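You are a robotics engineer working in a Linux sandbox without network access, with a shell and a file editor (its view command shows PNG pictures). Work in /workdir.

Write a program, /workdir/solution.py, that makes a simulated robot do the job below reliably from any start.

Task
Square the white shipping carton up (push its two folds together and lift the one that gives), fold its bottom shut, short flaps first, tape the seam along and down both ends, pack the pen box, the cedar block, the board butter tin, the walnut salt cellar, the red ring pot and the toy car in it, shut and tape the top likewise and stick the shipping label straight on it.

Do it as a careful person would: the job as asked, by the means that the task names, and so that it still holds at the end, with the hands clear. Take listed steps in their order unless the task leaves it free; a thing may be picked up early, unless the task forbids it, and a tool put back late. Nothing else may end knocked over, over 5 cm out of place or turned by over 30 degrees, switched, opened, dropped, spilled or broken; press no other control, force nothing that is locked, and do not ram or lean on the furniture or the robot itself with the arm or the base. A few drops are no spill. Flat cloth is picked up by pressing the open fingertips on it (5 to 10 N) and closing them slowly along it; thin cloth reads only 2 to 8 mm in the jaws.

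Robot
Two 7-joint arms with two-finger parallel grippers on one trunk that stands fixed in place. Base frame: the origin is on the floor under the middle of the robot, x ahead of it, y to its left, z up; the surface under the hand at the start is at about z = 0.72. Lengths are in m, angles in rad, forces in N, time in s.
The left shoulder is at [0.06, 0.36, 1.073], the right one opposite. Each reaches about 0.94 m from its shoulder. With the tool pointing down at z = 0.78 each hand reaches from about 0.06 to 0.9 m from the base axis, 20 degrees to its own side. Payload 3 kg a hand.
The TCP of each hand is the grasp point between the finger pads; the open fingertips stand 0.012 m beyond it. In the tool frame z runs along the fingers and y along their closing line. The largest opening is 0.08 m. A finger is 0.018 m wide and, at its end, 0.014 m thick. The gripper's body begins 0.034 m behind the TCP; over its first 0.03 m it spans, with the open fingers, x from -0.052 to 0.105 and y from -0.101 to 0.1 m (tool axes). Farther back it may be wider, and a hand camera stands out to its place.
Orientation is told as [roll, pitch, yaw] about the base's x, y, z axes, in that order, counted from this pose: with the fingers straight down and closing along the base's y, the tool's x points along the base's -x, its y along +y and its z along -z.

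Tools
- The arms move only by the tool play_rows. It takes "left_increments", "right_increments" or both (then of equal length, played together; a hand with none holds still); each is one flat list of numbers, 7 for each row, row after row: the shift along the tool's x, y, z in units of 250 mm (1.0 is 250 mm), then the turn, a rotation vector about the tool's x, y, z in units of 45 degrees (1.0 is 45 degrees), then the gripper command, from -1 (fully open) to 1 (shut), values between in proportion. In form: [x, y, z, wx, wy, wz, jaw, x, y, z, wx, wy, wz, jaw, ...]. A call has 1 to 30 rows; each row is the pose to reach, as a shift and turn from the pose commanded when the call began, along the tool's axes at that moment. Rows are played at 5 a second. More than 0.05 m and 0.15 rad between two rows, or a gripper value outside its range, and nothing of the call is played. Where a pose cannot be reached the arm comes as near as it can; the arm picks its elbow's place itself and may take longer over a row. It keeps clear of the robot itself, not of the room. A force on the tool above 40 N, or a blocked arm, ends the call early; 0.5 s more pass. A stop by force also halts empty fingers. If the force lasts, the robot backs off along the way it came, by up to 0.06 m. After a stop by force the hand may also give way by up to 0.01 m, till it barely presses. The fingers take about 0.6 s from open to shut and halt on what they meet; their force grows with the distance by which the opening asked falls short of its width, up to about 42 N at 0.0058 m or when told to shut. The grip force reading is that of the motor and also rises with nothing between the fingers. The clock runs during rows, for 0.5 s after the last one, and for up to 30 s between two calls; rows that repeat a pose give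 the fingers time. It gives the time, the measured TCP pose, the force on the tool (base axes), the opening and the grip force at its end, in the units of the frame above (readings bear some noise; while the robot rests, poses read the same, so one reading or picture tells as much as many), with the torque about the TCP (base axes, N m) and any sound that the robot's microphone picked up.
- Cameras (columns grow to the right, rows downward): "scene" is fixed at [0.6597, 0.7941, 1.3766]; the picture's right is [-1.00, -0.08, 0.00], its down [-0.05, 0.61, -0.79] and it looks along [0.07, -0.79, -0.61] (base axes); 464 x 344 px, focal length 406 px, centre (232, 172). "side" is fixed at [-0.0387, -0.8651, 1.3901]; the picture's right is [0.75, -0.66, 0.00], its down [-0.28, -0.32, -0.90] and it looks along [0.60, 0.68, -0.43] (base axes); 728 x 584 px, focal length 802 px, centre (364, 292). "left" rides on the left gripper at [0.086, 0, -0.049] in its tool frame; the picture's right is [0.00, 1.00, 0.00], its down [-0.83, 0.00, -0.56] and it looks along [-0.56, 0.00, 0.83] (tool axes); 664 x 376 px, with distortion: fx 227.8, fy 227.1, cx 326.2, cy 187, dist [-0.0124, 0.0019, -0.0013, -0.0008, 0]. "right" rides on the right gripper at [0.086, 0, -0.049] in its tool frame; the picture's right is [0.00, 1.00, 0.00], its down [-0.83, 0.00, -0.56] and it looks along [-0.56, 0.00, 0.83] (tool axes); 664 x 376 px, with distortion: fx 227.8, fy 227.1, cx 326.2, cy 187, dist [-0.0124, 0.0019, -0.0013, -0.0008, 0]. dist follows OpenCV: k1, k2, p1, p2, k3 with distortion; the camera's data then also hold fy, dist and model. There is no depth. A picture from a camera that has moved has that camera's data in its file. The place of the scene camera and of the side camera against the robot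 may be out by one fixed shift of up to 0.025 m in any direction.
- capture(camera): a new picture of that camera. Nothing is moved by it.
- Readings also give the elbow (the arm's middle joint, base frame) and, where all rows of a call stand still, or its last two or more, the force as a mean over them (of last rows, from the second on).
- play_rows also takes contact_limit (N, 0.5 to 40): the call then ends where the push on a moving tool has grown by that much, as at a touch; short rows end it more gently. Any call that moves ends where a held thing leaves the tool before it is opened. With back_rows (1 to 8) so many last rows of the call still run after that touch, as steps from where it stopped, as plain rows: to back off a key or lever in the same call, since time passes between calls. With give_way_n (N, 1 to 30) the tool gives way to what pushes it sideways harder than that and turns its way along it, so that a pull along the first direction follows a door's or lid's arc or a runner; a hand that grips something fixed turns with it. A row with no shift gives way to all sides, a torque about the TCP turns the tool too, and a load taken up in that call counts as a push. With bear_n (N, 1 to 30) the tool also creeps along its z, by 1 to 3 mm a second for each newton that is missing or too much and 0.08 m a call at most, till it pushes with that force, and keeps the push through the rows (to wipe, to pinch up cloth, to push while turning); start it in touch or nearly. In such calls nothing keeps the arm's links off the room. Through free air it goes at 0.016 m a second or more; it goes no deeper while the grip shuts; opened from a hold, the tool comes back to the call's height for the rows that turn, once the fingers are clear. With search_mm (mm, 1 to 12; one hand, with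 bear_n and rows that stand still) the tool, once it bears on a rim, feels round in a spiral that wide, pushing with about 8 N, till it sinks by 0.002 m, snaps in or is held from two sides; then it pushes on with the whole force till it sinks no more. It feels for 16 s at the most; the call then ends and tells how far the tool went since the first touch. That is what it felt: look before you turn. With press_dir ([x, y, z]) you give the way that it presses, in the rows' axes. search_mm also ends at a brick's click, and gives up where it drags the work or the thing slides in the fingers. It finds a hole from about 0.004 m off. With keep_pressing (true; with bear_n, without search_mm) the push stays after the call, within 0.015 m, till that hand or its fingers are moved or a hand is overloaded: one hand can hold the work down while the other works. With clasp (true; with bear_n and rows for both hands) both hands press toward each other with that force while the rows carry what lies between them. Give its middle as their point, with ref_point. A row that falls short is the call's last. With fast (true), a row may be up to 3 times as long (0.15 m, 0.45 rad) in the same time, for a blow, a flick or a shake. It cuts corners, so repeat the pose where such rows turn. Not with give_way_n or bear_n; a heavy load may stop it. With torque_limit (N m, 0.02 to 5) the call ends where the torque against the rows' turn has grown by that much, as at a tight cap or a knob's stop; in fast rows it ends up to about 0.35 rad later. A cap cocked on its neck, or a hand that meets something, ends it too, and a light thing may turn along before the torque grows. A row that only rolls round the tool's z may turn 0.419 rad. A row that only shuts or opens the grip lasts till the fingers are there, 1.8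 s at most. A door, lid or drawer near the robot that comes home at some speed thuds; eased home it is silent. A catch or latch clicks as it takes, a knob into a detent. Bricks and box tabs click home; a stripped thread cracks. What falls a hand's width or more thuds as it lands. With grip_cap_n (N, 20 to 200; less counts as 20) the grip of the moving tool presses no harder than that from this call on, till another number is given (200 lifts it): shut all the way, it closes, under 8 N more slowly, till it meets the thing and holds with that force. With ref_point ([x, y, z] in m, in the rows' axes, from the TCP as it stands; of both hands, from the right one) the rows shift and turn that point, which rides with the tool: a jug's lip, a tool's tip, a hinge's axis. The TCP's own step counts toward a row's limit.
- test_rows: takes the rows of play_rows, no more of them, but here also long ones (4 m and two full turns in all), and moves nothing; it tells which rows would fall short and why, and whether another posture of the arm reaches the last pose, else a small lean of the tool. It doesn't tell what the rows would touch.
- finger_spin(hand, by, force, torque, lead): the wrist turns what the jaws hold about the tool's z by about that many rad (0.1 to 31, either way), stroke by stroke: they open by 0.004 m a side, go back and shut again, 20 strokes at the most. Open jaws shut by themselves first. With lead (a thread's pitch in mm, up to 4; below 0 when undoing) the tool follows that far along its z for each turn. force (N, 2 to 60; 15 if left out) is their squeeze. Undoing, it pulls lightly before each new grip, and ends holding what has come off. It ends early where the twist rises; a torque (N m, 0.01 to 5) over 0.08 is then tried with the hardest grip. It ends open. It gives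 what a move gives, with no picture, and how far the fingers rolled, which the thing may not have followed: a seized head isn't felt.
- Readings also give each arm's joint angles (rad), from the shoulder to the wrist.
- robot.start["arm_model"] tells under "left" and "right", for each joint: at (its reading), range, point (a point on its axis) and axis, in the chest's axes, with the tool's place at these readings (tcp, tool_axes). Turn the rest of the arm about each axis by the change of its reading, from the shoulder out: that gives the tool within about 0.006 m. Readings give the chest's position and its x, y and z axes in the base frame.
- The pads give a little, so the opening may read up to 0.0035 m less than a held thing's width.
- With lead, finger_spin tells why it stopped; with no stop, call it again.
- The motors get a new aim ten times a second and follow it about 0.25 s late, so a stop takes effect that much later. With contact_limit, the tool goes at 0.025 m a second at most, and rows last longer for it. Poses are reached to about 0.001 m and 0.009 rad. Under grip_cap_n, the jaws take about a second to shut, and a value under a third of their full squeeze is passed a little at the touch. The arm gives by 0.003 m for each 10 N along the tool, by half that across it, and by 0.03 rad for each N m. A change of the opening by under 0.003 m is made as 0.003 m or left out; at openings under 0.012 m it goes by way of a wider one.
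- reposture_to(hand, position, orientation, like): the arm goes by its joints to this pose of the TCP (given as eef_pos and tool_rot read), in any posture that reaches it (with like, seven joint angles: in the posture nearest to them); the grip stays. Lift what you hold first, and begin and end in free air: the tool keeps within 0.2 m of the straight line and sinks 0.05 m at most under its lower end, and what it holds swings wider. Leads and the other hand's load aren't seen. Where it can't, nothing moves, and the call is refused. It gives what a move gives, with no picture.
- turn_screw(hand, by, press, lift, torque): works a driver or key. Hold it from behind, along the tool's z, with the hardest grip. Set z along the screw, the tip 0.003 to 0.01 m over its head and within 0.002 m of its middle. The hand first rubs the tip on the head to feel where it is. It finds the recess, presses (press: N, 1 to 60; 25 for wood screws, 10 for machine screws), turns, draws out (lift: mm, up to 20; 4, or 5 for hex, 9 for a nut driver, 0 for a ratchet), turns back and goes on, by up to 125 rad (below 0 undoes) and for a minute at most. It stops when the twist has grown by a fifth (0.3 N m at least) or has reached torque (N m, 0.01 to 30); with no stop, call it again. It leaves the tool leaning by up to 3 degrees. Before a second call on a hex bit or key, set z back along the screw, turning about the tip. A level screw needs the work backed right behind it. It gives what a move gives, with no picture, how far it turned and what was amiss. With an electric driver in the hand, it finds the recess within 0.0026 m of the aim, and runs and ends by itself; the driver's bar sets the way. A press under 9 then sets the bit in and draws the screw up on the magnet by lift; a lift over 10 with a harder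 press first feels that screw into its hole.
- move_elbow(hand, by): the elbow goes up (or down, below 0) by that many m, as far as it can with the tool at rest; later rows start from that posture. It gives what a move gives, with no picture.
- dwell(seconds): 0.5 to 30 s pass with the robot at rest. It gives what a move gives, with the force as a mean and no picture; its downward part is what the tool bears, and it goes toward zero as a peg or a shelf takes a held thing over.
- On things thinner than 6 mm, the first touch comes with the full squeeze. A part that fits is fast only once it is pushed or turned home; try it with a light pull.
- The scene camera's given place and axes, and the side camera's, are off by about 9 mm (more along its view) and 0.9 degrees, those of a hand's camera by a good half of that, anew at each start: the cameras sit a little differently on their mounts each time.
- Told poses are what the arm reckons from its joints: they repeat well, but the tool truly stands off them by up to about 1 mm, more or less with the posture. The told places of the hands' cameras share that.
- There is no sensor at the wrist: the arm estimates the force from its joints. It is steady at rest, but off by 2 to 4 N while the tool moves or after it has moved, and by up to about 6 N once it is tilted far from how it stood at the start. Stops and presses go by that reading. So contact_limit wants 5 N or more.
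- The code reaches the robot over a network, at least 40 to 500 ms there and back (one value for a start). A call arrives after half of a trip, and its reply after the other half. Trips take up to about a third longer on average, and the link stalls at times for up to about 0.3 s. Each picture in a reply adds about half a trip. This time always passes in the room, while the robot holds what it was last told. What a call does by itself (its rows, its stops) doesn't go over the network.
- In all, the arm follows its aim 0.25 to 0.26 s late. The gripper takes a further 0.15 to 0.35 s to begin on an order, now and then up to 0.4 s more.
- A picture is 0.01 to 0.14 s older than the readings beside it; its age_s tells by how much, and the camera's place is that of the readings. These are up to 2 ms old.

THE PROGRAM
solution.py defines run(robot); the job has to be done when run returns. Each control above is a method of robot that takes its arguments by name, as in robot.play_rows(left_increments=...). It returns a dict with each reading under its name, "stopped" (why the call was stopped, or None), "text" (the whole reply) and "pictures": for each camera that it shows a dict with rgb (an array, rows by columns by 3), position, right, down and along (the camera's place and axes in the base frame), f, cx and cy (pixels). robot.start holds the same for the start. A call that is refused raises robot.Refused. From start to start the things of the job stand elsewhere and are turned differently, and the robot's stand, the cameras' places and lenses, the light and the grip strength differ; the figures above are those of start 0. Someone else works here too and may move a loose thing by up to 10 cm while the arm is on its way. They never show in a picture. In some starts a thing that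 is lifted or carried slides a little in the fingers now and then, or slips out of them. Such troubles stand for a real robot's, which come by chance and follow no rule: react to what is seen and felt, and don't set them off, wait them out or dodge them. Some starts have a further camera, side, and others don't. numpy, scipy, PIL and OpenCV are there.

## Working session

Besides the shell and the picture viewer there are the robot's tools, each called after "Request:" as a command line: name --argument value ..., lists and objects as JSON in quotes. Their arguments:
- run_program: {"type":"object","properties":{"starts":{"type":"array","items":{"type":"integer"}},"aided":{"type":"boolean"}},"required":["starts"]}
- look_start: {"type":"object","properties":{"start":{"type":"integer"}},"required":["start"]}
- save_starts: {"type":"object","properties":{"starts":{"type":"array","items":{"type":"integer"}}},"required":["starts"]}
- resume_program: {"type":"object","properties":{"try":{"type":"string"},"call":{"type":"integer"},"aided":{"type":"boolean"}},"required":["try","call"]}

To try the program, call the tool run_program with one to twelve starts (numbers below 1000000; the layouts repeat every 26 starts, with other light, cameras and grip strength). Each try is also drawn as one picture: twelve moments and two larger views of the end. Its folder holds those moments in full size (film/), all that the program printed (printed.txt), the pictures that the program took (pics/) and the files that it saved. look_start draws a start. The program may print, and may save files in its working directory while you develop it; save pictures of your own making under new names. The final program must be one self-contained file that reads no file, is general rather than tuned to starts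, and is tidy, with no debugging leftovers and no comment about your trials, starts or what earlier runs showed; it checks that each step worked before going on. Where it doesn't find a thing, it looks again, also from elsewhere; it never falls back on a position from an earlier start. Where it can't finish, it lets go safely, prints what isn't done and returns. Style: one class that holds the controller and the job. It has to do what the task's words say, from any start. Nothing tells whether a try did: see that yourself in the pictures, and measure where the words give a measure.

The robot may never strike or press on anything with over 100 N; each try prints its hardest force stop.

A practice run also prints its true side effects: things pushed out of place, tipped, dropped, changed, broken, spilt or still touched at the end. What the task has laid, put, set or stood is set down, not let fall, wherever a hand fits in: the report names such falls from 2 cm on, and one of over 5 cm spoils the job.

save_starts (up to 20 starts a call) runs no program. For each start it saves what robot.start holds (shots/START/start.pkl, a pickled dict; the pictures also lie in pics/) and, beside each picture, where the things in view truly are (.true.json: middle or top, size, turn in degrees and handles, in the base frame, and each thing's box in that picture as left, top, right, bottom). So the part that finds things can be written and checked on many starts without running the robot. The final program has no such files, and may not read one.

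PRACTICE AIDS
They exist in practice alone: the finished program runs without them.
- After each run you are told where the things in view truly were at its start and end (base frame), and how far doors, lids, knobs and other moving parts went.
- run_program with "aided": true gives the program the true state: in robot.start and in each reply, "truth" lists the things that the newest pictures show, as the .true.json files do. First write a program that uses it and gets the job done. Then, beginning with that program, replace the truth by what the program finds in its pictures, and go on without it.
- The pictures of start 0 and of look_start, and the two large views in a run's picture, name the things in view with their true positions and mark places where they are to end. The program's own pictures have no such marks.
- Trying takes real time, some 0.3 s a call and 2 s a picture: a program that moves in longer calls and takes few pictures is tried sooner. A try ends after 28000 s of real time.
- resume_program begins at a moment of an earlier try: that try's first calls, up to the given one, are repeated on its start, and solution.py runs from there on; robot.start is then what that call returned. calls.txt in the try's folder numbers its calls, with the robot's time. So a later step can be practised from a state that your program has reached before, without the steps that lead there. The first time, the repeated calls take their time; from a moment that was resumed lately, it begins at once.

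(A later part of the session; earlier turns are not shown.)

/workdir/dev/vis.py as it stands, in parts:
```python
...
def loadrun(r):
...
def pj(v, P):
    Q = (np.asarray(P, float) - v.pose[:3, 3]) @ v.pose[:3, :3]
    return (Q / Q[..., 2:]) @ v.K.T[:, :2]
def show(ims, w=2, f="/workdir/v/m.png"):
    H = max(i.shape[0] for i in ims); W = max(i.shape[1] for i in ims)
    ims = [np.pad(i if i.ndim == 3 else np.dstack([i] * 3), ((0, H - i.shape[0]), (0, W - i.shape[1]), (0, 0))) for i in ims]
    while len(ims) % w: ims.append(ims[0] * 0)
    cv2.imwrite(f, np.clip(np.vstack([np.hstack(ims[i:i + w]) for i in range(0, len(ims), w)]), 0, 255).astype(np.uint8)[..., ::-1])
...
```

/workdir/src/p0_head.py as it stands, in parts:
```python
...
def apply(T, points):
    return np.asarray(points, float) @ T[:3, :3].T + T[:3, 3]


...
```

```bash
cd /workdir; cat runs/057_start2/log.txt | cut -c1-200
```

```text
== calibrate call=0 t=0 real=0
   flat [ 0.72  -0.032] -0.0 2.0
   cal left [-3.9  3.8 -0.1] [-0.13 -0.17  0.73]
   cal right [-1.6 -1.9  1.6] [ 0.09 -0.2  -0.33]
== push_folds call=17 t=13 real=25
   fit [ 0.7199 -0.0324] [0.1, 2.1] 0.96
[24 29s] slid | l [0.682,0.072,0.734] e5.8 F[2,12,4] g0.0399 | r [0.68,-0.353,0.734] e5.9 F[2,-10,-2] g0.0405
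== break_creases call=29 t=40 real=63
   fit [ 0.6826 -0.0572] [-0.3, 11.5] 0.95
[36 51s] pinned | l [0.551,-0.122,0.734] e5.2 F[-2,-1,12] g0.0000 | r [0.681,-0.362,0.758] e0.3 F[1,0,0] g0.0403
[38 59s] over | l [0.551,-0.122,0.734] e5.2 F[-2,-1,10] g0.0000 | r [0.684,-0.072,0.85] e7.6 F[-3,-10,12] g0.0407
   fit [ 0.684  -0.0509] [0.6, 71.2] 0.97
[43 68s] open | l [0.46,-0.08,0.93] e0.3 F[-1,-2,1] g0.0800 | r [0.66,-0.36,1.0] e0.2 F[-1,1,-2] g0.0403
== stand_up call=43 t=68 real=94
[48 83s] clasped | l [0.684,0.046,0.851] e10.4 F[-3,19,6] g0.0498 | r [0.688,-0.236,0.852] e10.1 F[2,-13,0] g0.0511
[50 90s] down | l [0.714,0.059,0.857] e6.3 F[1,11,4] g0.0498 | r [0.714,-0.215,0.857] e6.4 F[0,-9,2] g0.0503
== fold_short_flaps call=56 t=100 real=127
   fit [ 0.6662 -0.0775] [-91.0, 91.2, 0.1, 0.3, 0.1, 0.4] 0.84
   true [ 0.6655 -0.0785] -91 [0.0, -0.0, 0.0, 0.0]
[65 116s] short | l [0.52,0.28,1.06] e0.5 F[1,0,0] g0.0796 | r [0.691,-0.13,0.878] e0.6 F[1,2,2] g0.0000
[70 128s] short | l [0.52,0.28,1.06] e0.4 F[0,1,1] g0.0796 | r [0.694,-0.027,0.88] e2.4 F[0,-2,4] g0.0000
   fit [ 0.6721 -0.0768] [-88.8, 87.6, -1.3, 64.3, 0.3, 64.2] 0.9
   true [ 0.67   -0.0775] -89 [-0.7, 64.0, -0.0, 63.7]
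[77 134s] shorts | l [0.567,0.081,1.125] e0.6 F[-2,0,0] g0.0796 | r [0.567,-0.236,1.124] e0.4 F[0,2,-3] g0.0794
== turn_box call=77 t=134 real=167
   fit [ 0.6706 -0.0784] [-10.8, 87.3, 0.0, 64.7, 0.0, 63.8] 0.86
   true [ 0.67   -0.0785] -11 [-0.0, 64.0, -0.0, 63.7]
[88 159s] turned | l [0.571,0.08,1.124] e0.5 F[0,0,1] g0.0796 | r [0.571,-0.236,1.125] e0.4 F[1,2,-3] g0.0800
== fold_long_flaps call=88 t=159 real=197
[90 165s] held | l [0.679,-0.036,0.917] e1.0 F[0,1,4] g0.0794 | r [0.653,-0.172,1.015] e1.0 F[1,1,-2] g0.0600
[94 175s] long1 | l [0.688,0.015,1.03] e0.5 F[0,0,2] g0.0597 | r [0.67,-0.086,0.924] e3.5 F[1,0,4] g0.0599
   fit [ 0.6782 -0.0807] [-11.0, 89.1, 37.4, 96.7, 43.8, 87.0] 0.79
   true [ 0.6775 -0.0805] -11 [37.7, 87.0, 43.7, 86.5]
[103 193s] longs | l [0.572,0.08,1.124] e0.4 F[-1,0,0] g0.0796 | r [0.572,-0.237,1.124] e0.5 F[2,1,-2] g0.0800
== straddle call=103 t=193 real=237
== take_gun call=105 t=201 real=245
   spot tape gun 0.94 [ 0.7988 -0.4942] 10.0 None
== run_tape call=117 t=218 real=273
   gun pre [ 0.5  4.1 -6.4] gap 0.0220 e 1.2 0.4 [-0.1  1.   0.4  1.   1.1  1.1  1.3]
   gun (0.127, -0.055, 95) [ 5.6  4.7 -8.1] gap 0.0220 e 2.1 1.6 [-0.1  0.9  0.4  1.1  1.1  1.   1.3]
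      121 ['heard: rip']
   gun (0.127, -0.03, 95) [ 5.8  3.7 -8.4] gap 0.0220 e 2.3 1.2 [-0.1  0.9  0.4  1.1  1.1  1.1  1.4]
      122 ['heard: rip']
   gun (0.127, -0.005, 95) [ 3.8  4.4 -9.7] gap 0.0220 e 2.3 1.3 [-0.1  0.9  0.4  1.1  1.1  1.1  1.4]
      123 ['heard: rip']
   gun (0.118, 0.01, 80) [ 5.9  3.1 -1.2] gap 0.0220 e 2.1 0.8 [-0.2  0.6  0.5  1.5  1.2  0.9  1. ]
      124 ['heard: rip, rip']
   gun (0.05, 0.01, 80) [2.  2.6 1.2] gap 0.0220 e 3.3 0.3 [-0.3  0.4  0.6  1.8  1.4  0.9  0.9]
[124 240s] top | l [0.6,-0.066,0.922] e3.6 F[-2,-1,8] g0.0416 | r [0.73,-0.09,1.098] e3.3 F[2,2,1] g0.0220
[127 246s] aside | l [0.691,-0.014,0.924] e7.2 F[-3,2,16] g0.0599 | r [0.729,-0.09,1.098] e3.3 F[2,3,1] g0.0220
      128 ['heard: rip, rip, rip, rip']
   gun (-0.12, 0.01, 45) [ 2.7  2.7 -1.2] gap 0.0220 e 0.9 0.9 [-0.2 -0.3  0.7  2.6  2.2  0.9 -0.1]
   gun (-0.137, -0.004, 20) [-0.3  2.6 -6.8] gap 0.0220 e 0.6 0.3 [-0.2 -0.3  0.9  2.8  2.7  1.1 -0.8]
      130 ['heard: rip']
   gun (-0.131, -0.055, 20) [-5.4  5.  -5.8] gap 0.0220 e 2.7 0.7 [-0.3  0.   0.9  2.8  2.6  1.2 -1.1]
      131 ['heard: snap']
   gun (-0.133, -0.055, 52) [-1.7  4.8 -7.7] gap 0.0222 e 0.9 0.1 [-0.3 -0.1  0.8  2.6  2.2  1.  -0.1]
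   gun (-0.17, -0.055, 52) [ 2.4  3.2 -7. ] gap 0.0222 e 1.4 0.2 [-0.2 -0.3  0.8  2.7  2.3  1.  -0.1]
[132 267s] taped | l [0.693,-0.014,0.924] e7.3 F[1,1,16] g0.0599 | r [0.431,-0.033,1.009] e1.4 F[3,3,-7] g0.0222
== return_gun call=132 t=267 real=365
[141 288s] gun back | l [0.52,0.28,1.06] e0.3 F[-1,0,1] g0.0599 | r [0.52,-0.4,1.06] e0.5 F[2,0,0] g0.0549
== inspect call=141 t=288 real=394
== turn_over call=151 t=305 real=408
   fit [ 0.6789 -0.0798] [-11.1] 0.63
   true [ 0.6785 -0.08  ] -11 [90.2, 90.0, 90.3, 90.0]
[161 324s] clasped | l [0.699,0.021,0.835] e5.6 F[3,11,0] g0.0701 | r [0.66,-0.18,0.835] e4.8 F[-2,-7,-1] g0.0701
[165 336s] down | l [0.691,0.022,0.8] e5.6 F[2,9,2] g0.0699 | r [0.652,-0.178,0.799] e5.0 F[-1,-6,-1] g0.0701
   fit [ 0.6718 -0.0774] [-11.0, 89.9, 0.1, -0.3, 2.6, 0.3] 0.85
   true [ 0.6715 -0.078 ] -11 [0.6, 0.0, 1.3, -0.0]
== pack-car call=176 t=354 real=462
   spot toy car 0.99 [0.6455 0.2267] 94.0 ([0.645, 0.225], -86.0)
[188 373s] picked | l [0.646,0.221,0.953] e0.7 F[0,-1,0] g0.0260
[191 384s] down | l [0.65,-0.046,0.751] e0.3 F[0,1,1] g0.0260
      T: car [-0.027, 0.031, 0.028] y-101.0 t14
[197 391s] behind | l [0.693,-0.055,0.767] e0.6 F[0,0,1] g0.0000
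      T: car [-0.025, 0.032, 0.023] y-100.0 t8
[200 396s] pushed | l [0.663,-0.049,0.756] e0.4 F[1,0,0] g0.0800
      T: car [-0.082, 0.032, 0.024] y-101.0 t0
   fit [ 0.6754 -0.0772] [-11.0, 90.1, 0.4, -1.2, 0.9, -0.0] 0.85
   true [ 0.6745 -0.0785] -11 [0.6, -1.1, 1.3, -0.0]
== pack-pot call=209 t=407 real=517
   spot red ring pot 1.0 [0.7205 0.2755] -90.0 ([0.72, 0.275], -90.0)
[221 425s] picked | l [0.721,0.278,0.953] e0.4 F[-1,-1,-1] g0.0409
[224 437s] down | l [0.644,-0.097,0.753] e0.7 F[0,0,0] g0.0409
      T: pot [-0.028, -0.028, 0.029] y-101.0 t14
[230 443s] behind | l [0.686,-0.106,0.767] e0.5 F[-1,1,1] g0.0000
      T: pot [-0.029, -0.028, 0.024] y-101.0 t9
[233 448s] pushed | l [0.657,-0.1,0.757] e0.7 F[1,0,0] g0.0779
      T: pot [-0.09, -0.031, 0.025] y-112.0 t0
   fit [ 0.6753 -0.0772] [-11.0, 90.1, 0.7, -1.4, 0.5, 0.2] 0.88
   true [ 0.675 -0.078] -11 [0.6, -1.1, 0.0, -0.0]
== pack-tin call=242 t=463 real=572
   spot board butter tin 0.97 [0.8052 0.2755] -90.0 ([0.805, 0.273], -90.0)
[254 482s] picked | l [0.805,0.272,0.953] e0.4 F[-1,0,-1] g0.0534
[257 494s] down | l [0.699,-0.056,0.752] e0.2 F[0,0,2] g0.0534
      T: tin [0.02, 0.028, 0.02] y-101.0 t1
[263 500s] behind | l [0.651,-0.046,0.76] e0.4 F[0,-1,1] g0.0000
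      T: tin [0.019, 0.028, 0.019] y-101.0 t5
[266 506s] pushed | l [0.695,-0.054,0.751] e0.6 F[0,0,-1] g0.0600
      T: tin [0.086, 0.025, 0.02] y-110.0 t0
   fit [ 0.6772 -0.0771] [-11.0, 90.1, 0.3, -1.4, -0.1, 0.1] 0.81
   true [ 0.6765 -0.078 ] -11 [0.6, -1.4, 0.0, -0.0]
== pack-cellar call=275 t=519 real=632
   spot walnut salt cellar 1.07 [0.8067 0.1802] -90.0 ([0.805, 0.179], -90.0)
[287 536s] picked | l [0.807,0.184,0.952] e0.5 F[0,-1,-2] g0.0536
[290 548s] down | l [0.692,-0.106,0.757] e0.8 F[0,0,-1] g0.0536
      T: cellar [0.02, -0.032, 0.026] y-101.0 t2
[296 554s] behind | l [0.643,-0.097,0.769] e0.3 F[1,-1,2] g0.0000
      T: cellar [0.019, -0.031, 0.024] y-101.0 t5
[299 560s] pushed | l [0.686,-0.106,0.759] e0.3 F[-2,0,0] g0.0566
      T: cellar [0.086, -0.032, 0.026] y-105.0 t0
   fit [ 0.6769 -0.0774] [-11.1, 90.1, 0.8, -1.7, 1.0, 0.2] 0.86
   true [ 0.6765 -0.078 ] -11 [0.6, -1.4, 0.0, -0.0]
== pack-block call=308 t=573 real=683
   spot cedar block 0.75 [0.7212 0.1825] -93.2 ([0.72, 0.181], -93.0)
[320 591s] picked | l [0.721,0.174,0.953] e0.2 F[1,1,-1] g0.0416
[323 602s] down | l [0.661,-0.048,0.749] e0.9 F[1,-1,2] g0.0416
      T: block [-0.023, 0.033, 0.021] y-101.0 t7
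[329 608s] behind | l [0.7,-0.055,0.756] e0.4 F[0,-1,1] g0.0000
      T: block [-0.021, 0.034, 0.017] y-101.0 t6
[332 612s] pushed | l [0.673,-0.05,0.751] e0.4 F[2,0,0] g0.0000
      T: block [-0.044, 0.034, 0.018] y-103.0 t0
   fit [ 0.6791 -0.0773] [-11.3, 89.9, 0.3, -1.4, -0.1, -0.2] 0.76
   true [ 0.678 -0.078] -11 [0.6, -1.5, 0.0, -0.0]
== pack-box call=341 t=626 real=738
   spot pen box 0.91 [0.887 0.226] -88.5 ([0.887, 0.225], -89.0)
[350 639s] pressing | l [0.851,0.245,0.761] e4.9 F[-2,-2,9] g0.0798
      T: box [0.888, 0.225, 0.747] y-89.0 t0
[352 643s] drawn | l [0.765,0.243,0.761] e5.0 F[3,1,6] g0.0800
      T: box [0.802, 0.224, 0.747] y-89.0 t0
   spot pen box 0.89 [0.8015 0.2245] -89.2 ([0.801, 0.224], -89.0)
[366 662s] picked | l [0.802,0.199,0.953] e0.2 F[1,0,0] g0.0388
[369 674s] down | l [0.682,-0.105,0.754] e0.3 F[0,1,0] g0.0388
      T: box [0.007, -0.0, 0.02] y-101.0 t4
   fit [ 0.6786 -0.0774] [-11.4, 90.1, 0.6, -1.9, 1.3, 0.2] 0.81
   true [ 0.678 -0.078] -11 [0.6, -1.5, 0.0, -0.0]
== fold_short_flaps2 call=378 t=685 real=793
   fit [ 0.6785 -0.0776] [-11.5, 90.0, 0.4, -1.6, 1.4, 0.2] 0.85
   true [ 0.678 -0.078] -11 [0.6, -1.5, 0.0, -0.0]
[387 706s] short | l [0.52,0.28,1.06] e0.4 F[0,0,-1] g0.0798 | r [0.735,-0.062,0.796] e1.0 F[-1,1,2] g0.0000
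[392 717s] short | l [0.52,0.28,1.06] e0.5 F[0,-1,0] g0.0798 | r [0.634,-0.042,0.796] e1.7 F[0,0,5] g0.0000
   fit [ 0.6791 -0.078 ] [-11.3, 90.0, 0.2, 65.5, 1.7, 64.4] 0.85
   true [ 0.679 -0.079] -11 [0.6, 63.6, 0.0, 63.5]
[399 724s] shorts | l [0.58,0.081,1.041] e0.7 F[0,1,1] g0.0798 | r [0.58,-0.236,1.041] e0.6 F[0,0,-2] g0.0798
== fold_long_flaps2 call=399 t=724 real=833
[401 730s] held | l [0.688,-0.035,0.833] e0.5 F[-1,0,5] g0.0794 | r [0.66,-0.171,0.931] e0.4 F[0,2,-3] g0.0599
[405 740s] long1 | l [0.697,0.012,0.946] e1.1 F[1,1,-1] g0.0599 | r [0.678,-0.087,0.84] e2.4 F[0,0,5] g0.0599
   fit [ 0.678  -0.0765] [-11.0, 89.8, 41.0, 86.8, 44.8, 87.2] 0.86
   true [ 0.6775 -0.077 ] -11 [43.0, 86.8, 44.2, 86.9]
[414 757s] longs | l [0.58,0.08,1.041] e0.3 F[1,0,0] g0.0798 | r [0.58,-0.237,1.041] e0.3 F[2,0,-2] g0.0800
== straddle2 call=414 t=757 real=871
== take_gun2 call=416 t=765 real=879
   spot tape gun 0.94 [ 0.7988 -0.4936] 10.0 None
== run_tape2 call=428 t=782 real=912
   gun pre [ 1.3  3.9 -7.5] gap 0.0220 e 0.5 0.1 [-0.2  1.2  0.6  1.   0.9  0.9  1.3]
      431 ['heard: rip']
   gun (0.127, -0.046, 95) [ 6.5  4.8 -8.7] gap 0.0220 e 2.0 1.6 [-0.2  1.1  0.7  1.1  0.9  0.9  1.3]
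      432 ['heard: rip']
   gun (0.127, -0.03, 95) [  4.5   2.9 -10. ] gap 0.0220 e 1.6 1.4 [-0.2  1.1  0.7  1.1  0.9  0.9  1.3]
      433 ['heard: rip']
   gun (0.127, -0.005, 95) [ 4.6  2.4 -8.1] gap 0.0222 e 1.6 1.3 [-0.2  1.1  0.7  1.1  0.9  0.9  1.3]
      434 ['heard: rip']
   gun (0.118, 0.01, 80) [ 5.9  4.1 -3.2] gap 0.0220 e 2.3 0.8 [-0.4  0.9  0.8  1.5  1.   0.7  0.9]
      435 ['heard: rip, rip']
   gun (0.05, 0.01, 80) [3.3 4.3 0.6] gap 0.0220 e 2.9 0.2 [-0.5  0.7  0.9  1.8  1.2  0.7  0.8]
[435 803s] top | l [0.6,-0.062,0.839] e3.1 F[1,1,8] g0.0393 | r [0.73,-0.086,1.014] e2.9 F[4,4,1] g0.0220
[438 810s] aside | l [0.691,-0.01,0.84] e6.3 F[-3,2,15] g0.0597 | r [0.73,-0.086,1.014] e2.9 F[2,3,-1] g0.0220
      439 ['heard: rip, rip, rip, rip']
   gun (-0.12, 0.01, 45) [ 3.5  3.8 -0.4] gap 0.0220 e 1.0 0.7 [-1.1  0.3  1.6  2.6  2.3  0.7 -0.6]
   gun (-0.137, -0.004, 20) [ 1.9  2.7 -6.8] gap 0.0220 e 0.5 0.3 [-0.6  0.4  1.1  2.7  2.5  1.1 -1.4]
      441 ['heard: rip, rip']
   gun (-0.131, -0.046, 20) [-3.6  3.6 -5.9] gap 0.0220 e 2.8 0.8 [-0.5  0.6  0.9  2.7  2.4  1.1 -1.5]
      442 ['heard: snap, rip, snap']
   gun (-0.133, -0.046, 52) [-2.7  3.  -7.9] gap 0.0222 e 0.6 0.1 [-0.8  0.4  1.3  2.5  2.2  0.7 -0.6]
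   gun (-0.17, -0.046, 52) [ 1.4  2.5 -8.6] gap 0.0222 e 0.6 0.1 [-0.9  0.4  1.4  2.6  2.3  0.8 -0.6]
[443 830s] taped | l [0.692,-0.01,0.84] e6.5 F[1,0,14] g0.0597 | r [0.432,-0.029,0.936] e0.6 F[2,2,-9] g0.0222
== return_gun2 call=443 t=830 real=1021
[452 852s] gun back | l [0.52,0.28,1.06] e0.4 F[0,-1,1] g0.0599 | r [0.52,-0.4,1.06] e0.6 F[1,1,-2] g0.0549
== inspect2 call=452 t=852 real=1056
== make_room call=462 t=869 real=1069
   fit [ 0.679 -0.077] [-10.9] 0.61
   true [ 0.6785 -0.0775] -11 [90.2, 90.0, 90.2, 90.0]
   fit [ 6.715e-01 -1.000e-04] [3.6] 0.65
   true [ 6.705e-01 -5.000e-04] 4 [90.2, 89.9, 90.2, 89.9]
== take_label call=484 t=905 real=1106
   spot shipping label 0.9 [ 0.942  -0.3061] -87.5 ([0.941, -0.307], -88.0)
[495 922s] at | l [0.52,0.28,1.06] e0.2 F[1,0,1] g0.0788 | r [0.892,-0.308,0.8] e0.3 F[1,1,-2] g0.0340
      T: label feeder [0.967, -0.306, 0.757] y-88.0 t0; shipping label [0.941, -0.307, 0.795] y-88.0 t0
[499 926s] pinched | l [0.52,0.28,1.06] e0.2 F[1,0,0] g0.0788 | r [0.895,-0.309,0.811] e2.2 F[2,0,0] g0.0006
      T: label feeder [0.967, -0.306, 0.757] y-88.0 t0; shipping label [0.943, -0.307, 0.805] y-88.0 t0
[502 931s] taken | l [0.52,0.28,1.06] e0.1 F[1,0,1] g0.0788 | r [0.772,-0.313,0.96] e0.6 F[4,1,-2] g0.0006
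      T: label feeder [0.967, -0.306, 0.757] y-88.0 t0; shipping label [0.804, -0.312, 0.922] y-88.0 t51
== stick_label call=503 t=931 real=1138
[505 941s] laid | l [0.726,0.151,0.898] e0.0 F[0,1,2] g0.0000 | r [0.624,0.039,0.862] e0.3 F[2,2,-2] g0.0006
      T: shipping label [0.668, 0.043, 0.846] y-87.0 t21
[508 944s] pinned | l [0.714,0.05,0.84] e3.9 F[-3,3,9] g0.0000 | r [0.625,0.039,0.862] e0.9 F[3,2,-3] g0.0006
      T: shipping label [0.669, 0.042, 0.846] y-87.0 t24
[511 949s] out | l [0.714,0.05,0.84] e3.9 F[-2,2,8] g0.0000 | r [0.589,0.037,0.866] e0.5 F[2,1,-2] g0.0165
      T: shipping label [0.662, 0.042, 0.827] y-87.0 t0
[524 977s] wiped | l [0.618,0.071,0.84] e4.2 F[7,1,7] g0.0000 | r [0.675,-0.067,0.84] e5.6 F[-3,3,10] g0.0606
      T: shipping label [0.66, 0.042, 0.825] y-86.0 t0
   fit [0.6701 0.0008] [4.1] 0.73
   true [ 6.695e-01 -5.000e-04] 4 [90.2, 89.9, 90.2, 89.9]
[535 991s] done | l [0.572,0.159,1.041] e0.4 F[-1,0,1] g0.0800 | r [0.572,-0.158,1.041] e0.5 F[1,-2,-2] g0.0800
      T: C [0.676, -0.087, 0.772] y-176.0 t90; shipping label [0.66, 0.042, 0.825] y-86.0 t0
== end call=536 t=991 real=1266
```

```bash
cd /workdir; for s in 2 3 4 5 6 9 10; do echo "start $s"; grep -E "heard|== run_tape|STOP" runs/057_start$s/log.txt | tr -s ' ' | sed 's/heard: //g; s/call=.*//' | tr '\n' ' ' | cut -c1-900; echo; done; cat runs/057_start2/printed.txt; ls runs/057_start2 | grep -v view_ | grep -v state_
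```

```text
start 2
== run_tape   121 ['rip']  122 ['rip']  123 ['rip']  124 ['rip, rip']  128 ['rip, rip, rip, rip']  130 ['rip']  131 ['snap'] == run_tape2   431 ['rip']  432 ['rip']  433 ['rip']  434 ['rip']  435 ['rip, rip']  439 ['rip, rip, rip, rip']  441 ['rip, rip']  442 ['snap, rip, snap'] 

start 3
== run_tape   122 ['rip, rip']  123 ['rip']  124 ['rip']  128 ['rip, rip, rip, rip, rip']  130 ['rip, rip']  133 ['snap'] == run_tape2   431 ['rip']  432 ['rip']  433 ['rip']  434 ['rip']  435 ['rip']  437 ['rip']  439 ['rip, rip, rip, rip']  441 ['rip, rip']  442 ['snap, rip, snap'] 

start 4
== run_tape   123 ['rip']  124 ['rip']  128 ['rip, rip, rip, rip, rip']  132 ['snap']  STOP 257 stopped in row 1 (left hand): the force on the tool changed by as much as was asked; the commanded pose now lies on the row's line  == run_tape2   431 ['rip']  434 ['rip']  435 ['rip']  439 ['rip, rip, rip, rip, rip']  440 ['rip']  441 ['rip, snap, rip']  444 ['snap'] 

start 5
== run_tape   121 ['rip']  122 ['rip']  123 ['rip']  124 ['rip, rip']  128 ['rip, rip, rip, rip']  129 ['rip']  130 ['rip']  131 ['snap'] == run_tape2   431 ['rip']  432 ['rip']  433 ['rip']  434 ['rip']  435 ['rip, rip']  439 ['rip, rip, rip, rip']  440 ['rip']  441 ['rip, rip, snap, rip']  442 ['snap'] 

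start 6
== run_tape   121 ['rip']  122 ['rip']  123 ['rip']  124 ['rip, rip']  128 ['rip, rip, rip, rip']  130 ['rip, rip']  131 ['snap'] == run_tape2   431 ['rip']  432 ['rip']  433 ['rip']  434 ['rip']  435 ['rip, rip']  439 ['rip, rip, rip, rip']  441 ['rip, rip, snap, rip']  442 ['snap'] 

start 9
== run_tape   121 ['rip']  123 ['rip']  124 ['rip, rip']  128 ['rip, rip, rip, rip']  130 ['rip']  133 ['snap'] == run_tape2   431 ['rip']  434 ['rip']  435 ['rip, rip']  439 ['rip, rip, rip, rip']  441 ['rip']  442 ['snap, rip']  444 ['snap'] 

start 10
== run_tape   123 ['rip, rip']  124 ['rip']  128 ['rip, rip, rip, rip, rip']  130 ['rip']  133 ['snap'] == run_tape2   431 ['rip']  432 ['rip']  434 ['rip, rip']  435 ['rip']  439 ['rip, rip, rip, rip, rip']  440 ['rip']  441 ['rip, snap, rip']  442 ['rip']  444 ['snap'] 

== end call=536 t=991 real=1266
calls.txt
film
film.png
log.txt
pics
printed.txt
solution.py
```

View /workdir/runs/057_start2/film.png

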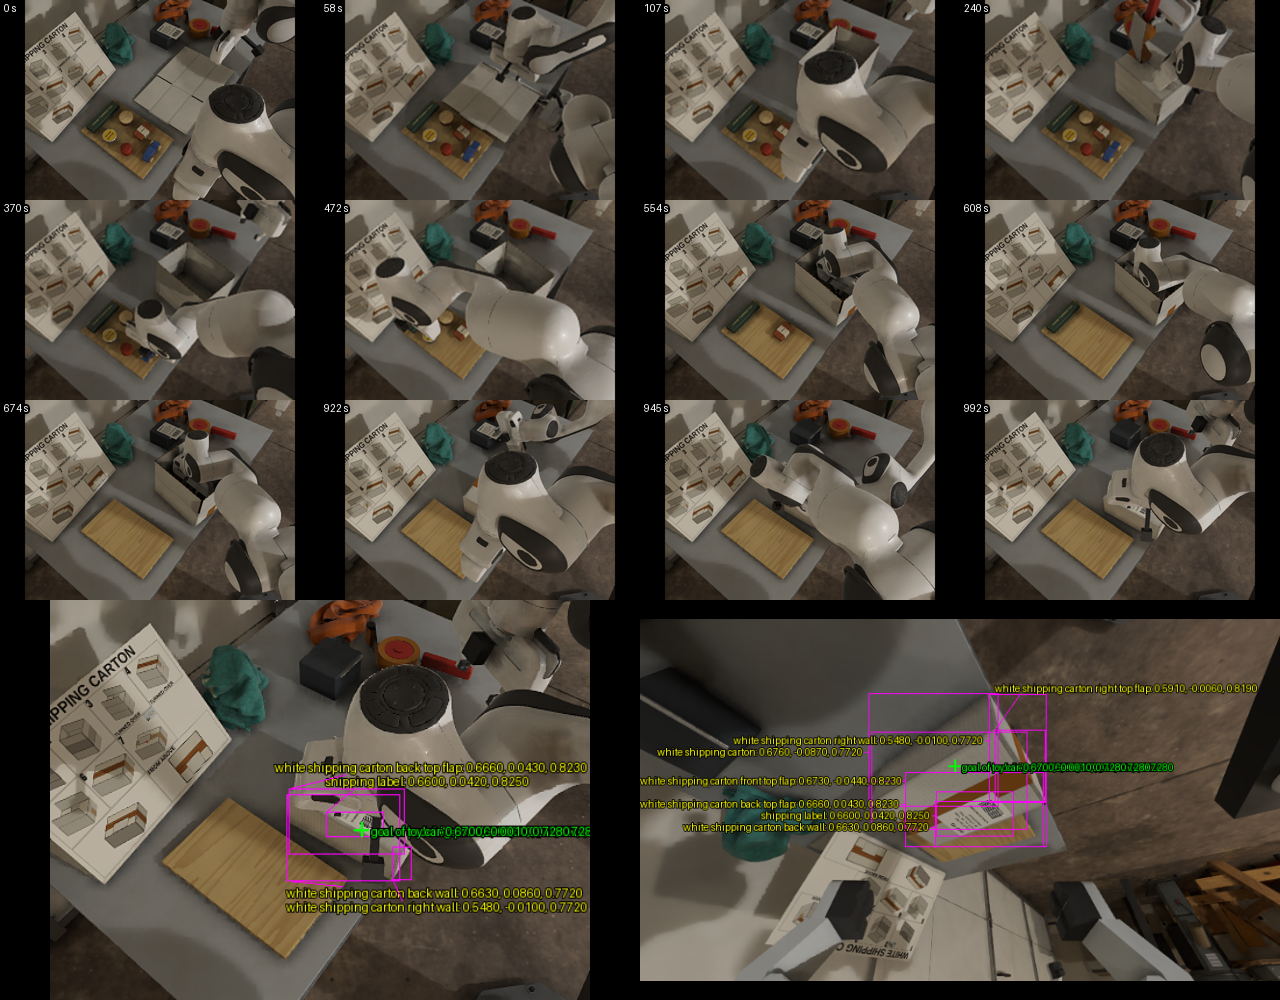

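```bash
cd /workdir; cat dev/vis.py | head -60; cat mont.py; ls runs/057_start2/view_1[45]* runs/057_start2/view_4[56]*
```

```text
import sys, glob, pickle, numpy as np, cv2, math, time
src = "".join(open(f).read() for f in sorted(glob.glob("/workdir/src/p[0-8]*.py")))
M = {}; exec(compile(src, "job", "exec"), M); globals().update({k: v for k, v in M.items() if not k.startswith("__")})
np.set_printoptions(suppress=True, precision=4, linewidth=170)
def rundir(r): return glob.glob(f"/workdir/runs/{r}*")[0] if isinstance(r, str) else glob.glob(f"/workdir/runs/{r:03d}_*")[0]
def loadrun(r):
    d = rundir(r); out = [pickle.load(open(f, "rb")) for f in sorted(glob.glob(d + "/**/view_*.pkl", recursive=True))]
    st = max(glob.glob(d + "/**/state_*.pkl", recursive=True), key=lambda f: pickle.load(open(f, "rb"))["calls"])
    job = CartonPacker.__new__(CartonPacker); job.__dict__.update(pickle.load(open(st, "rb")))
    for o in out:
        o["view"].pose = o["view"].told @ job.correction[o["view"].hand]
        r_, g_, b_ = np.log(o["view"].rgb.astype(np.float32) + 12).transpose(2, 0, 1); o["view"].tones = np.dstack([(r_ + g_ + b_) / 3, r_ - g_, g_ - b_])
        o["view"].slopes = {}; o["view"].clear = job.clear_part(o["view"].K, o["view"].rgb.shape[:2])
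        o["T"] = {t["name"].replace("white shipping carton", "C"): t for t in o["truth"] or []}
    return job, out
def pj(v, P):
    Q = (np.asarray(P, float) - v.pose[:3, 3]) @ v.pose[:3, :3]
    return (Q / Q[..., 2:]) @ v.K.T[:, :2]
def show(ims, w=2, f="/workdir/v/m.png"):
    H = max(i.shape[0] for i in ims); W = max(i.shape[1] for i in ims)
    ims = [np.pad(i if i.ndim == 3 else np.dstack([i] * 3), ((0, H - i.shape[0]), (0, W - i.shape[1]), (0, 0))) for i in ims]
    while len(ims) % w: ims.append(ims[0] * 0)
    cv2.imwrite(f, np.clip(np.vstack([np.hstack(ims[i:i + w]) for i in range(0, len(ims), w)]), 0, 255).astype(np.uint8)[..., ::-1])
def ortho(v, z, x0, x1, y0, y1, res):
    xs, ys = np.meshgrid(np.arange(x1, x0, -res), np.arange(y1, y0, -res), indexing="ij")
    uv = pj(v, np.dstack([xs, ys, xs * 0 + z])).astype(np.float32)
    return cv2.remap(v.rgb, uv[..., 0], uv[..., 1], cv2.INTER_CUBIC), (lambda P: np.stack([(y1 - np.asarray(P)[..., 1]) / res, (x1 - np.asarray(P)[..., 0]) / res], -1))
def poly(im, uv, col=(0, 255, 0), closed=True):
    cv2.polylines(im, [np.round(np.asarray(uv) * 16).astype(np.int32)], closed, col, 1, cv2.LINE_AA, 4)
def outline(t, top=True):
    c = np.array(t["centre"]); a, b, h = t["size"]; R = turn(Z, t["yaw"])
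    if abs(a - b) < 1e-4: P = np.array([[cos(k), sin(k), 0] for k in range(0, 360, 10)]) * a / 2
    else: P = np.array([[1, 1, 0], [1, -1, 0], [-1, -1, 0], [-1, 1, 0]]) * [a / 2, b / 2, 0]
    return c + P @ R.T + Z * h / 2 * (1 if top else -1)
def draw(job, v, outline, p, scale=1, snap=True):
    im = cv2.resize((v.rgb * (0.6 + 0.4 * v.clear[..., None]) * 1.3).clip(0, 255).astype(np.uint8), None, fx=scale, fy=scale, interpolation=cv2.INTER_CUBIC)
    e = job.snap(v, outline, p, 2); uv = job.project(v, outline(p, v.pose[:3, 3])[0][e[0]]); m = job.misses(v, outline, p, e)
    for q, w, d in zip(uv, e[3], m):
        cv2.circle(im, tuple(np.round(((q + .5) * scale - .5) * 16).astype(int).tolist()), 16, (0, 255, 0) if w > .4 and abs(d) < w else (255, 0, 0), -1, cv2.LINE_AA, 4)
    return im
#!/usr/bin/env python3
"""mont.py [-s scale] [-w cols] [-c x0,y0,x1,y1] files... -> v/m.png"""
import sys,argparse,glob,os
from PIL import Image, ImageDraw
ap=argparse.ArgumentParser(); ap.add_argument('-s',type=float,default=1); ap.add_argument('-w',type=int,default=3); ap.add_argument('-c',default=None); ap.add_argument('-o',default='/workdir/v/m.png'); ap.add_argument('-g',type=float,default=1.0); ap.add_argument('f',nargs='+')
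a=ap.parse_args()
ims=[]
for f in a.f:
    im=Image.open(f).convert('RGB')
    if a.c: im=im.crop(tuple(int(v) for v in a.c.split(',')))
    if a.g!=1: im=im.point(lambda v:int(255*(v/255)**a.g))
    im=im.resize((int(im.width*a.s),int(im.height*a.s)),Image.LANCZOS)
    ImageDraw.Draw(im).text((4,4),f.replace('/workdir/','').replace('runs/','').replace('pics/',''),fill=(255,255,0))
    ims.append(im)
w=max(i.width for i in ims); h=max(i.height for i in ims)
W=min(a.w,len(ims)); H=(len(ims)+W-1)//W
M=Image.new('RGB',(w*W,h*H))
for k,im in enumerate(ims): M.paste(im,(w*(k%W),h*(k//W)))
M.save(a.o); print(M.size)
runs/057_start2/view_146_right.pkl
runs/057_start2/view_150_right.pkl
runs/057_start2/view_155_left.pkl
runs/057_start2/view_156_right.pkl
runs/057_start2/view_457_right.pkl
runs/057_start2/view_461_right.pkl
runs/057_start2/view_466_left.pkl
runs/057_start2/view_467_right.pkl
```

```bash
cd /workdir; cat > dev/tapeviews.py <<'E'
from vis import *
def rect(v, box, deck, face, res=0.0008):
    # rectified wall / top
    if face == "top":
        a, b = np.meshgrid(np.arange(-0.05, 0.05, res), np.arange(0.14, -0.14, -res)); P = np.dstack([b, a, a * 0 + deck + .002])
    else:
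        a, b = np.meshgrid(np.arange(-0.05, 0.05, res), np.arange(0.02, -0.11, -res)); P = np.dstack([a * 0 + face * 0.1237, a, b + deck])
    uv = pj(v, apply(box, P)).astype(np.float32)
    return cv2.remap(v.rgb, uv[..., 0], uv[..., 1], cv2.INTER_CUBIC)
if __name__ == "__main__":
    ims = []
    for s in sys.argv[2:]:
        job, out = loadrun(f"{sys.argv[1]}_start{s}")
        ins = [o for o in out if o["step"].startswith("inspect")]
        for k, o in enumerate(ins):
            nxt = next(p for p in out if p["call"] > o["call"] + 8 and p["step"] != o["step"]) 
            box = o["state"]["box"]
            ims.append((rect(o["view"], box, o["state"]["deck"], 1 if k % 2 == 0 else -1) * 1.6).clip(0, 255))
    show(ims, 8)
E
cd dev && python tapeviews.py 057 2 3 4 5 6 9 10
```

```text
(no output)
```

View /workdir/v/m.png

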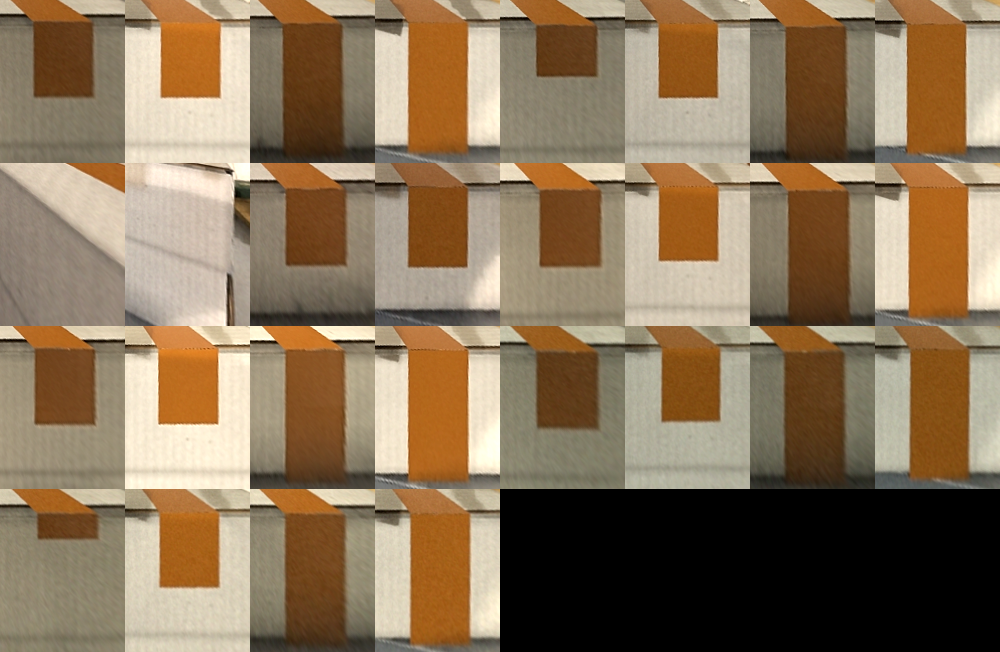

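```bash
cd /workdir; for s in 4 10 3; do echo "--- $s"; sed -n '/== turn_box/,/== pack-car/p' runs/057_start$s/log.txt | cut -c1-170 | grep -v heard | sed 's/ \[[-0-9. ]*\]$//' ; done
```

```text
--- 4
== turn_box call=77 t=143 real=171
   fit [ 0.6705 -0.0789] [-11.1, 87.2, -0.0, 65.3, -0.4, 64.0] 0.88
   true [ 0.671  -0.0785] -11 [0.0, 64.2, -0.1, 63.5]
[88 168s] turned | l [0.57,0.081,1.124] e0.4 F[0,0,1] g0.0799 | r [0.57,-0.237,1.125] e0.7 F[0,0,0] g0.0799
== fold_long_flaps call=88 t=168 real=201
[90 174s] held | l [0.679,-0.036,0.916] e0.6 F[0,0,2] g0.0795 | r [0.652,-0.172,1.014] e0.3 F[0,1,1] g0.0601
[94 184s] long1 | l [0.689,0.015,1.03] e0.6 F[-1,-1,0] g0.0601 | r [0.67,-0.087,0.924] e3.3 F[-1,-1,7] g0.0601
   fit [ 0.6781 -0.0813] [-11.0, 89.2, 38.4, 88.2, 43.7, 86.0] 0.81
   true [ 0.679 -0.081] -11 [38.3, 87.0, 43.7, 86.6]
[103 202s] longs | l [0.571,0.08,1.124] e0.1 F[-1,-1,0] g0.0799 | r [0.571,-0.238,1.124] e0.5 F[1,-1,0] g0.0799
== straddle call=103 t=202 real=243
== take_gun call=105 t=211 real=252
   spot tape gun 0.94 [ 0.7657 -0.4853] -9.2 None
== run_tape call=117 t=229 real=283
   gun pre [ 0.8  0.4 -3.5] gap 0.0221 e 1.3 0.3
   gun (0.127, -0.055, 95) [ 4.7  0.4 -1.4] gap 0.0221 e 1.7 1.3
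   gun (0.127, -0.03, 95) [ 4.3  0.8 -3.6] gap 0.0224 e 1.8 1.2
   gun (0.127, -0.005, 95) [ 3.3 -1.  -4.3] gap 0.0224 e 1.7 1.0
   gun (0.118, 0.01, 80) [ 5.4 -0.2 -0.4] gap 0.0221 e 2.0 1.2
   gun (0.05, 0.01, 80) [0.7 0.7 8.9] gap 0.0251 e 4.8 1.0
[124 252s] top | l [0.6,-0.066,0.922] e3.1 F[0,-2,6] g0.0416 | r [0.729,-0.091,1.099] e4.8 F[1,1,9] g0.0251
[127 260s] aside | l [0.691,-0.014,0.923] e6.9 F[-2,0,15] g0.0604 | r [0.729,-0.091,1.1] e4.9 F[1,1,8] g0.0251
   gun (-0.12, 0.01, 45) [ 0.5 -0.5  4.4] gap 0.0228 e 0.3 0.3
   gun (-0.137, -0.004, 20) [-5.5  1.5  7.5] gap 0.0231 e 2.3 0.5
   gun (-0.131, -0.055, 20) [-16.    0.9  12.6] gap 0.0290 e 6.8 2.5
   gun (-0.133, -0.055, 52) [-14.6  -2.6  25.3] gap 0.0314 e 8.8 4.5
   gun (-0.17, -0.055, 52) [ 1.4 -0.2 -2.7] gap 0.0241 e 0.8 0.2
[132 281s] taped | l [0.693,-0.012,0.922] e6.4 F[0,3,11] g0.0594 | r [0.432,-0.033,1.009] e0.8 F[1,0,-3] g0.0241
== return_gun call=132 t=281 real=377
[141 305s] gun back | l [0.52,0.28,1.06] e0.5 F[0,-1,0] g0.0601 | r [0.52,-0.4,1.06] e0.4 F[0,1,0] g0.0551
== inspect call=141 t=305 real=409
== turn_over call=151 t=323 real=424
   fit [ 0.6784 -0.0615] [-10.6] 0.2
   fit [ 0.7349 -0.0595] [13.8] 0.64
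   true [ 0.735  -0.0605] 14 [90.2, 90.0, 90.3, 90.0]
[161 343s] clasped | l [0.712,0.04,0.835] e4.7 F[-4,7,4] g0.0700 | r [0.76,-0.159,0.835] e5.9 F[1,-8,1] g0.0696
[165 357s] down | l [0.691,0.023,0.799] e5.7 F[0,6,1] g0.0703 | r [0.652,-0.178,0.8] e4.6 F[-1,-6,6] g0.0696
   fit [ 0.6711 -0.0784] [-11.1, 89.9, 0.6, 1.0, -1.4, 0.3] 0.84
   true [ 0.6715 -0.0785] -11 [1.0, 0.0, -1.2, -0.0]
== pack-car call=176 t=372 real=484
--- 10
== turn_box call=77 t=149 real=178
   fit [ 0.6689 -0.0795] [-11.1, 87.2, 0.1, 65.7, -0.6, 64.4] 0.84
   true [ 0.6695 -0.0785] -11 [-0.2, 64.5, -0.5, 64.0]
[88 175s] turned | l [0.571,0.08,1.125] e0.5 F[-1,2,0] g0.0799 | r [0.571,-0.237,1.125] e0.2 F[1,1,1] g0.0799
== fold_long_flaps call=88 t=175 real=208
[90 181s] held | l [0.678,-0.036,0.916] e0.6 F[-1,2,3] g0.0797 | r [0.651,-0.173,1.014] e0.7 F[0,-1,1] g0.0601
[94 191s] long1 | l [0.688,0.015,1.03] e0.3 F[-1,0,-1] g0.0601 | r [0.668,-0.087,0.924] e3.1 F[1,2,5] g0.0599
   fit [ 0.673  -0.0819] [-11.3, 89.3, 38.6, 97.0, 44.2, 85.6] 0.78
   true [ 0.6735 -0.0805] -11 [39.0, 86.9, 44.1, 86.7]
[103 208s] longs | l [0.57,0.079,1.125] e0.3 F[-1,2,0] g0.0799 | r [0.57,-0.238,1.124] e0.2 F[0,0,3] g0.0799
== straddle call=103 t=208 real=247
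== take_gun call=105 t=217 real=255
   spot tape gun 0.94 [ 0.735  -0.4665] 0.0 None
== run_tape call=117 t=235 real=287
   gun pre [ 1.6  1.5 -1.8] gap 0.0220 e 0.4 0.4
   gun (0.127, -0.055, 95) [ 5.1  0.5 -2.9] gap 0.0221 e 2.0 1.6
   gun (0.127, -0.03, 95) [ 2.9  2.3 -6.2] gap 0.0223 e 1.8 1.3
   gun (0.127, -0.005, 95) [ 4.   0.5 -4.3] gap 0.0223 e 1.7 1.3
   gun (0.118, 0.01, 80) [ 4.3  0.8 -1.3] gap 0.0223 e 1.8 1.2
   gun (0.05, 0.01, 80) [1.6 1.9 5.2] gap 0.0253 e 4.8 1.1
[124 258s] top | l [0.595,-0.067,0.923] e3.8 F[0,1,8] g0.0395 | r [0.725,-0.092,1.1] e4.8 F[2,2,5] g0.0253
[127 265s] aside | l [0.687,-0.015,0.924] e7.3 F[-5,2,12] g0.0598 | r [0.724,-0.092,1.1] e5.0 F[1,0,5] g0.0251
   gun (-0.12, 0.01, 45) [1.  3.5 2.5] gap 0.0230 e 0.9 0.2
   gun (-0.137, -0.004, 20) [ 1.   1.4 -3.4] gap 0.0221 e 1.5 1.0
   gun (-0.131, -0.055, 20) [-5.2  2.3 -3.8] gap 0.0223 e 2.4 1.8
   gun (-0.133, -0.055, 52) [-3.3 -0.2 -2.9] gap 0.0227 e 1.6 0.6
   gun (-0.17, -0.055, 52) [-0.   1.2 -4.3] gap 0.0227 e 1.0 0.3
[132 286s] taped | l [0.688,-0.016,0.924] e7.3 F[-2,0,12] g0.0598 | r [0.426,-0.033,1.01] e1.0 F[0,1,-4] g0.0227
== return_gun call=132 t=286 real=378
[141 308s] gun back | l [0.52,0.28,1.06] e0.2 F[-1,1,0] g0.0598 | r [0.52,-0.4,1.06] e0.4 F[1,1,2] g0.0550
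== inspect call=141 t=308 real=407
== turn_over call=151 t=328 real=422
   fit [ 0.6734 -0.0818] [-11.1] 0.67
   true [ 0.6745 -0.0805] -11 [90.2, 90.0, 90.3, 90.0]
[161 348s] clasped | l [0.694,0.018,0.835] e5.1 F[-1,7,-4] g0.0699 | r [0.656,-0.182,0.835] e5.0 F[-1,-6,1] g0.0699
[165 361s] down | l [0.691,0.022,0.8] e5.0 F[-2,8,0] g0.0699 | r [0.652,-0.179,0.8] e5.4 F[0,-8,4] g0.0701
   fit [ 0.6704 -0.0792] [-11.1, 89.9, 0.5, 0.6, 1.8, 0.6] 0.83
   true [ 0.671  -0.0785] -11 [0.6, 0.0, 0.5, -0.0]
== pack-car call=176 t=378 real=479
--- 3
== turn_box call=77 t=161 real=190
   fit [ 0.6707 -0.0769] [-10.7, 87.4, -0.8, 66.2, 0.2, 64.3] 0.85
   true [ 0.671  -0.0785] -11 [-0.0, 65.1, -0.0, 64.1]
[88 190s] turned | l [0.571,0.081,1.124] e0.4 F[0,-2,0] g0.0798 | r [0.571,-0.236,1.124] e0.3 F[0,0,0] g0.0800
== fold_long_flaps call=88 t=190 real=221
[90 196s] held | l [0.679,-0.034,0.917] e0.6 F[1,-1,5] g0.0798 | r [0.653,-0.171,1.015] e0.4 F[1,-1,0] g0.0601
[94 208s] long1 | l [0.688,0.016,1.03] e0.5 F[0,1,1] g0.0598 | r [0.67,-0.085,0.924] e3.1 F[-2,-2,6] g0.0598
   fit [ 0.6779 -0.0785] [-10.9, 89.1, 39.5, 96.9, 44.7, 86.9] 0.81
   true [ 0.678 -0.079] -11 [39.3, 87.0, 44.3, 86.6]
[103 227s] longs | l [0.571,0.082,1.124] e0.6 F[1,1,0] g0.0798 | r [0.572,-0.236,1.125] e0.3 F[1,-1,0] g0.0800
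== straddle call=103 t=227 real=266
== take_gun call=105 t=237 real=274
   spot tape gun 0.93 [ 0.7155 -0.4867] 5.5 None
== run_tape call=117 t=257 real=307
   gun pre [-0.4 -3.2 -4.5] gap 0.0221 e 0.2 0.2
   gun (0.127, -0.055, 95) [ 5.6 -2.4 -3.7] gap 0.0221 e 1.8 1.6
   gun (0.127, -0.03, 95) [ 2.7 -2.4 -4.9] gap 0.0223 e 2.1 1.3
   gun (0.127, -0.005, 95) [ 5.2 -1.2 -2.6] gap 0.0223 e 1.8 1.3
   gun (0.118, 0.01, 80) [ 5.4 -0.8 -1.2] gap 0.0223 e 1.5 1.5
   gun (0.05, 0.01, 80) [ 2.6 -1.3  8.6] gap 0.0250 e 5.3 1.5
[124 280s] top | l [0.599,-0.064,0.922] e3.6 F[2,0,8] g0.0412 | r [0.729,-0.088,1.1] e5.3 F[2,-2,9] g0.0250
[127 288s] aside | l [0.69,-0.012,0.923] e6.5 F[-1,1,14] g0.0607 | r [0.73,-0.088,1.1] e5.6 F[2,-2,9] g0.0248
   gun (-0.12, 0.01, 45) [ 0.8 -1.3  1.8] gap 0.0227 e 0.4 0.3
   gun (-0.137, -0.004, 20) [-0.1 -0.2 -3.3] gap 0.0221 e 1.1 0.6
   gun (-0.131, -0.055, 20) [-4.8 -1.5 -2.6] gap 0.0221 e 2.5 1.5
   gun (-0.133, -0.055, 52) [-3.  -2.4 -0.6] gap 0.0225 e 1.5 0.1
   gun (-0.17, -0.055, 52) [-0.1 -1.4 -2.5] gap 0.0225 e 1.0 0.2
[132 310s] taped | l [0.692,-0.012,0.923] e6.7 F[1,-1,13] g0.0607 | r [0.431,-0.031,1.01] e1.0 F[0,-1,-2] g0.0225
== return_gun call=132 t=310 real=401
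[141 333s] gun back | l [0.52,0.28,1.06] e0.1 F[1,0,0] g0.0605 | r [0.52,-0.4,1.06] e0.5 F[2,0,1] g0.0550
== inspect call=141 t=333 real=433
== turn_over call=151 t=354 real=449
   fit [ 0.6789 -0.0782] [-10.9] 0.57
   true [ 0.6795 -0.079 ] -11 [90.1, 90.0, 90.2, 90.0]
[161 376s] clasped | l [0.699,0.023,0.835] e6.2 F[4,12,-2] g0.0701 | r [0.661,-0.179,0.835] e5.2 F[-3,-11,2] g0.0691
[165 389s] down | l [0.691,0.024,0.8] e6.4 F[1,10,3] g0.0701 | r [0.652,-0.178,0.8] e5.1 F[-3,-10,2] g0.0691
   fit [ 0.6685 -0.0765] [-11.3, 90.1, -0.1, 0.6, 2.2, 0.3] 0.88
   true [ 0.669 -0.078] -11 [0.8, -0.0, 1.0, 0.0]
== pack-car call=176 t=406 real=506
```

```bash
cd /workdir; ls runs/057_start4/pics | sed -n '18,50p' | tr '\n' ' '; sed -n '115,160p' runs/057_start4/calls.txt | cut -c1-150
```

```text
013_left.png 014_right.json 014_right.png 018_left.json 018_left.png 019_right.json 019_right.png 023_left.json 023_left.png 024_right.json 024_right.png 041_left.json 041_left.png 053_left.json 053_left.png 076_left.json 076_left.png 077_right.json 077_right.png 096_left.json 096_left.png 097_right.json 097_right.png 110_left.json 110_left.png 111_right.json 111_right.png 128_left.json 128_left.png 129_right.json 129_right.png 136_right.json 136_right.png 115 224.8 s play_rows
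116 226.6 s play_rows
117 229.4 s play_rows
118 236.2 s play_rows
119 238.2 s play_rows
120 239.4 s play_rows
121 241.4 s play_rows
122 243.5 s play_rows
123 248.6 s play_rows
124 252.0 s play_rows
125 254.0 s play_rows
126 258.2 s play_rows
127 259.8 s play_rows
128 267.0 s play_rows
129 272.9 s play_rows
130 276.3 s play_rows
131 279.2 s play_rows
132 281.4 s play_rows
133 288.8 s play_rows
134 291.4 s play_rows
135 293.3 s play_rows
136 294.7 s play_rows
137 297.1 s play_rows
138 298.4 s play_rows
139 301.4 s reposture_to
140 303.2 s play_rows
141 305.4 s reposture_to
142 306.2 s play_rows
143 307.0 s play_rows
144 310.9 s play_rows
145 311.7 s play_rows
146 311.9 s capture
147 315.7 s play_rows
148 318.7 s play_rows
149 320.3 s play_rows
150 320.4 s capture
151 323.3 s play_rows
152 324.1 s play_rows
153 326.4 s play_rows
154 327.2 s play_rows
155 327.4 s capture
156 327.6 s capture
157 331.7 s play_rows
158 335.9 s reposture_to
159 339.3 s reposture_to
160 340.8 s play_rows
```

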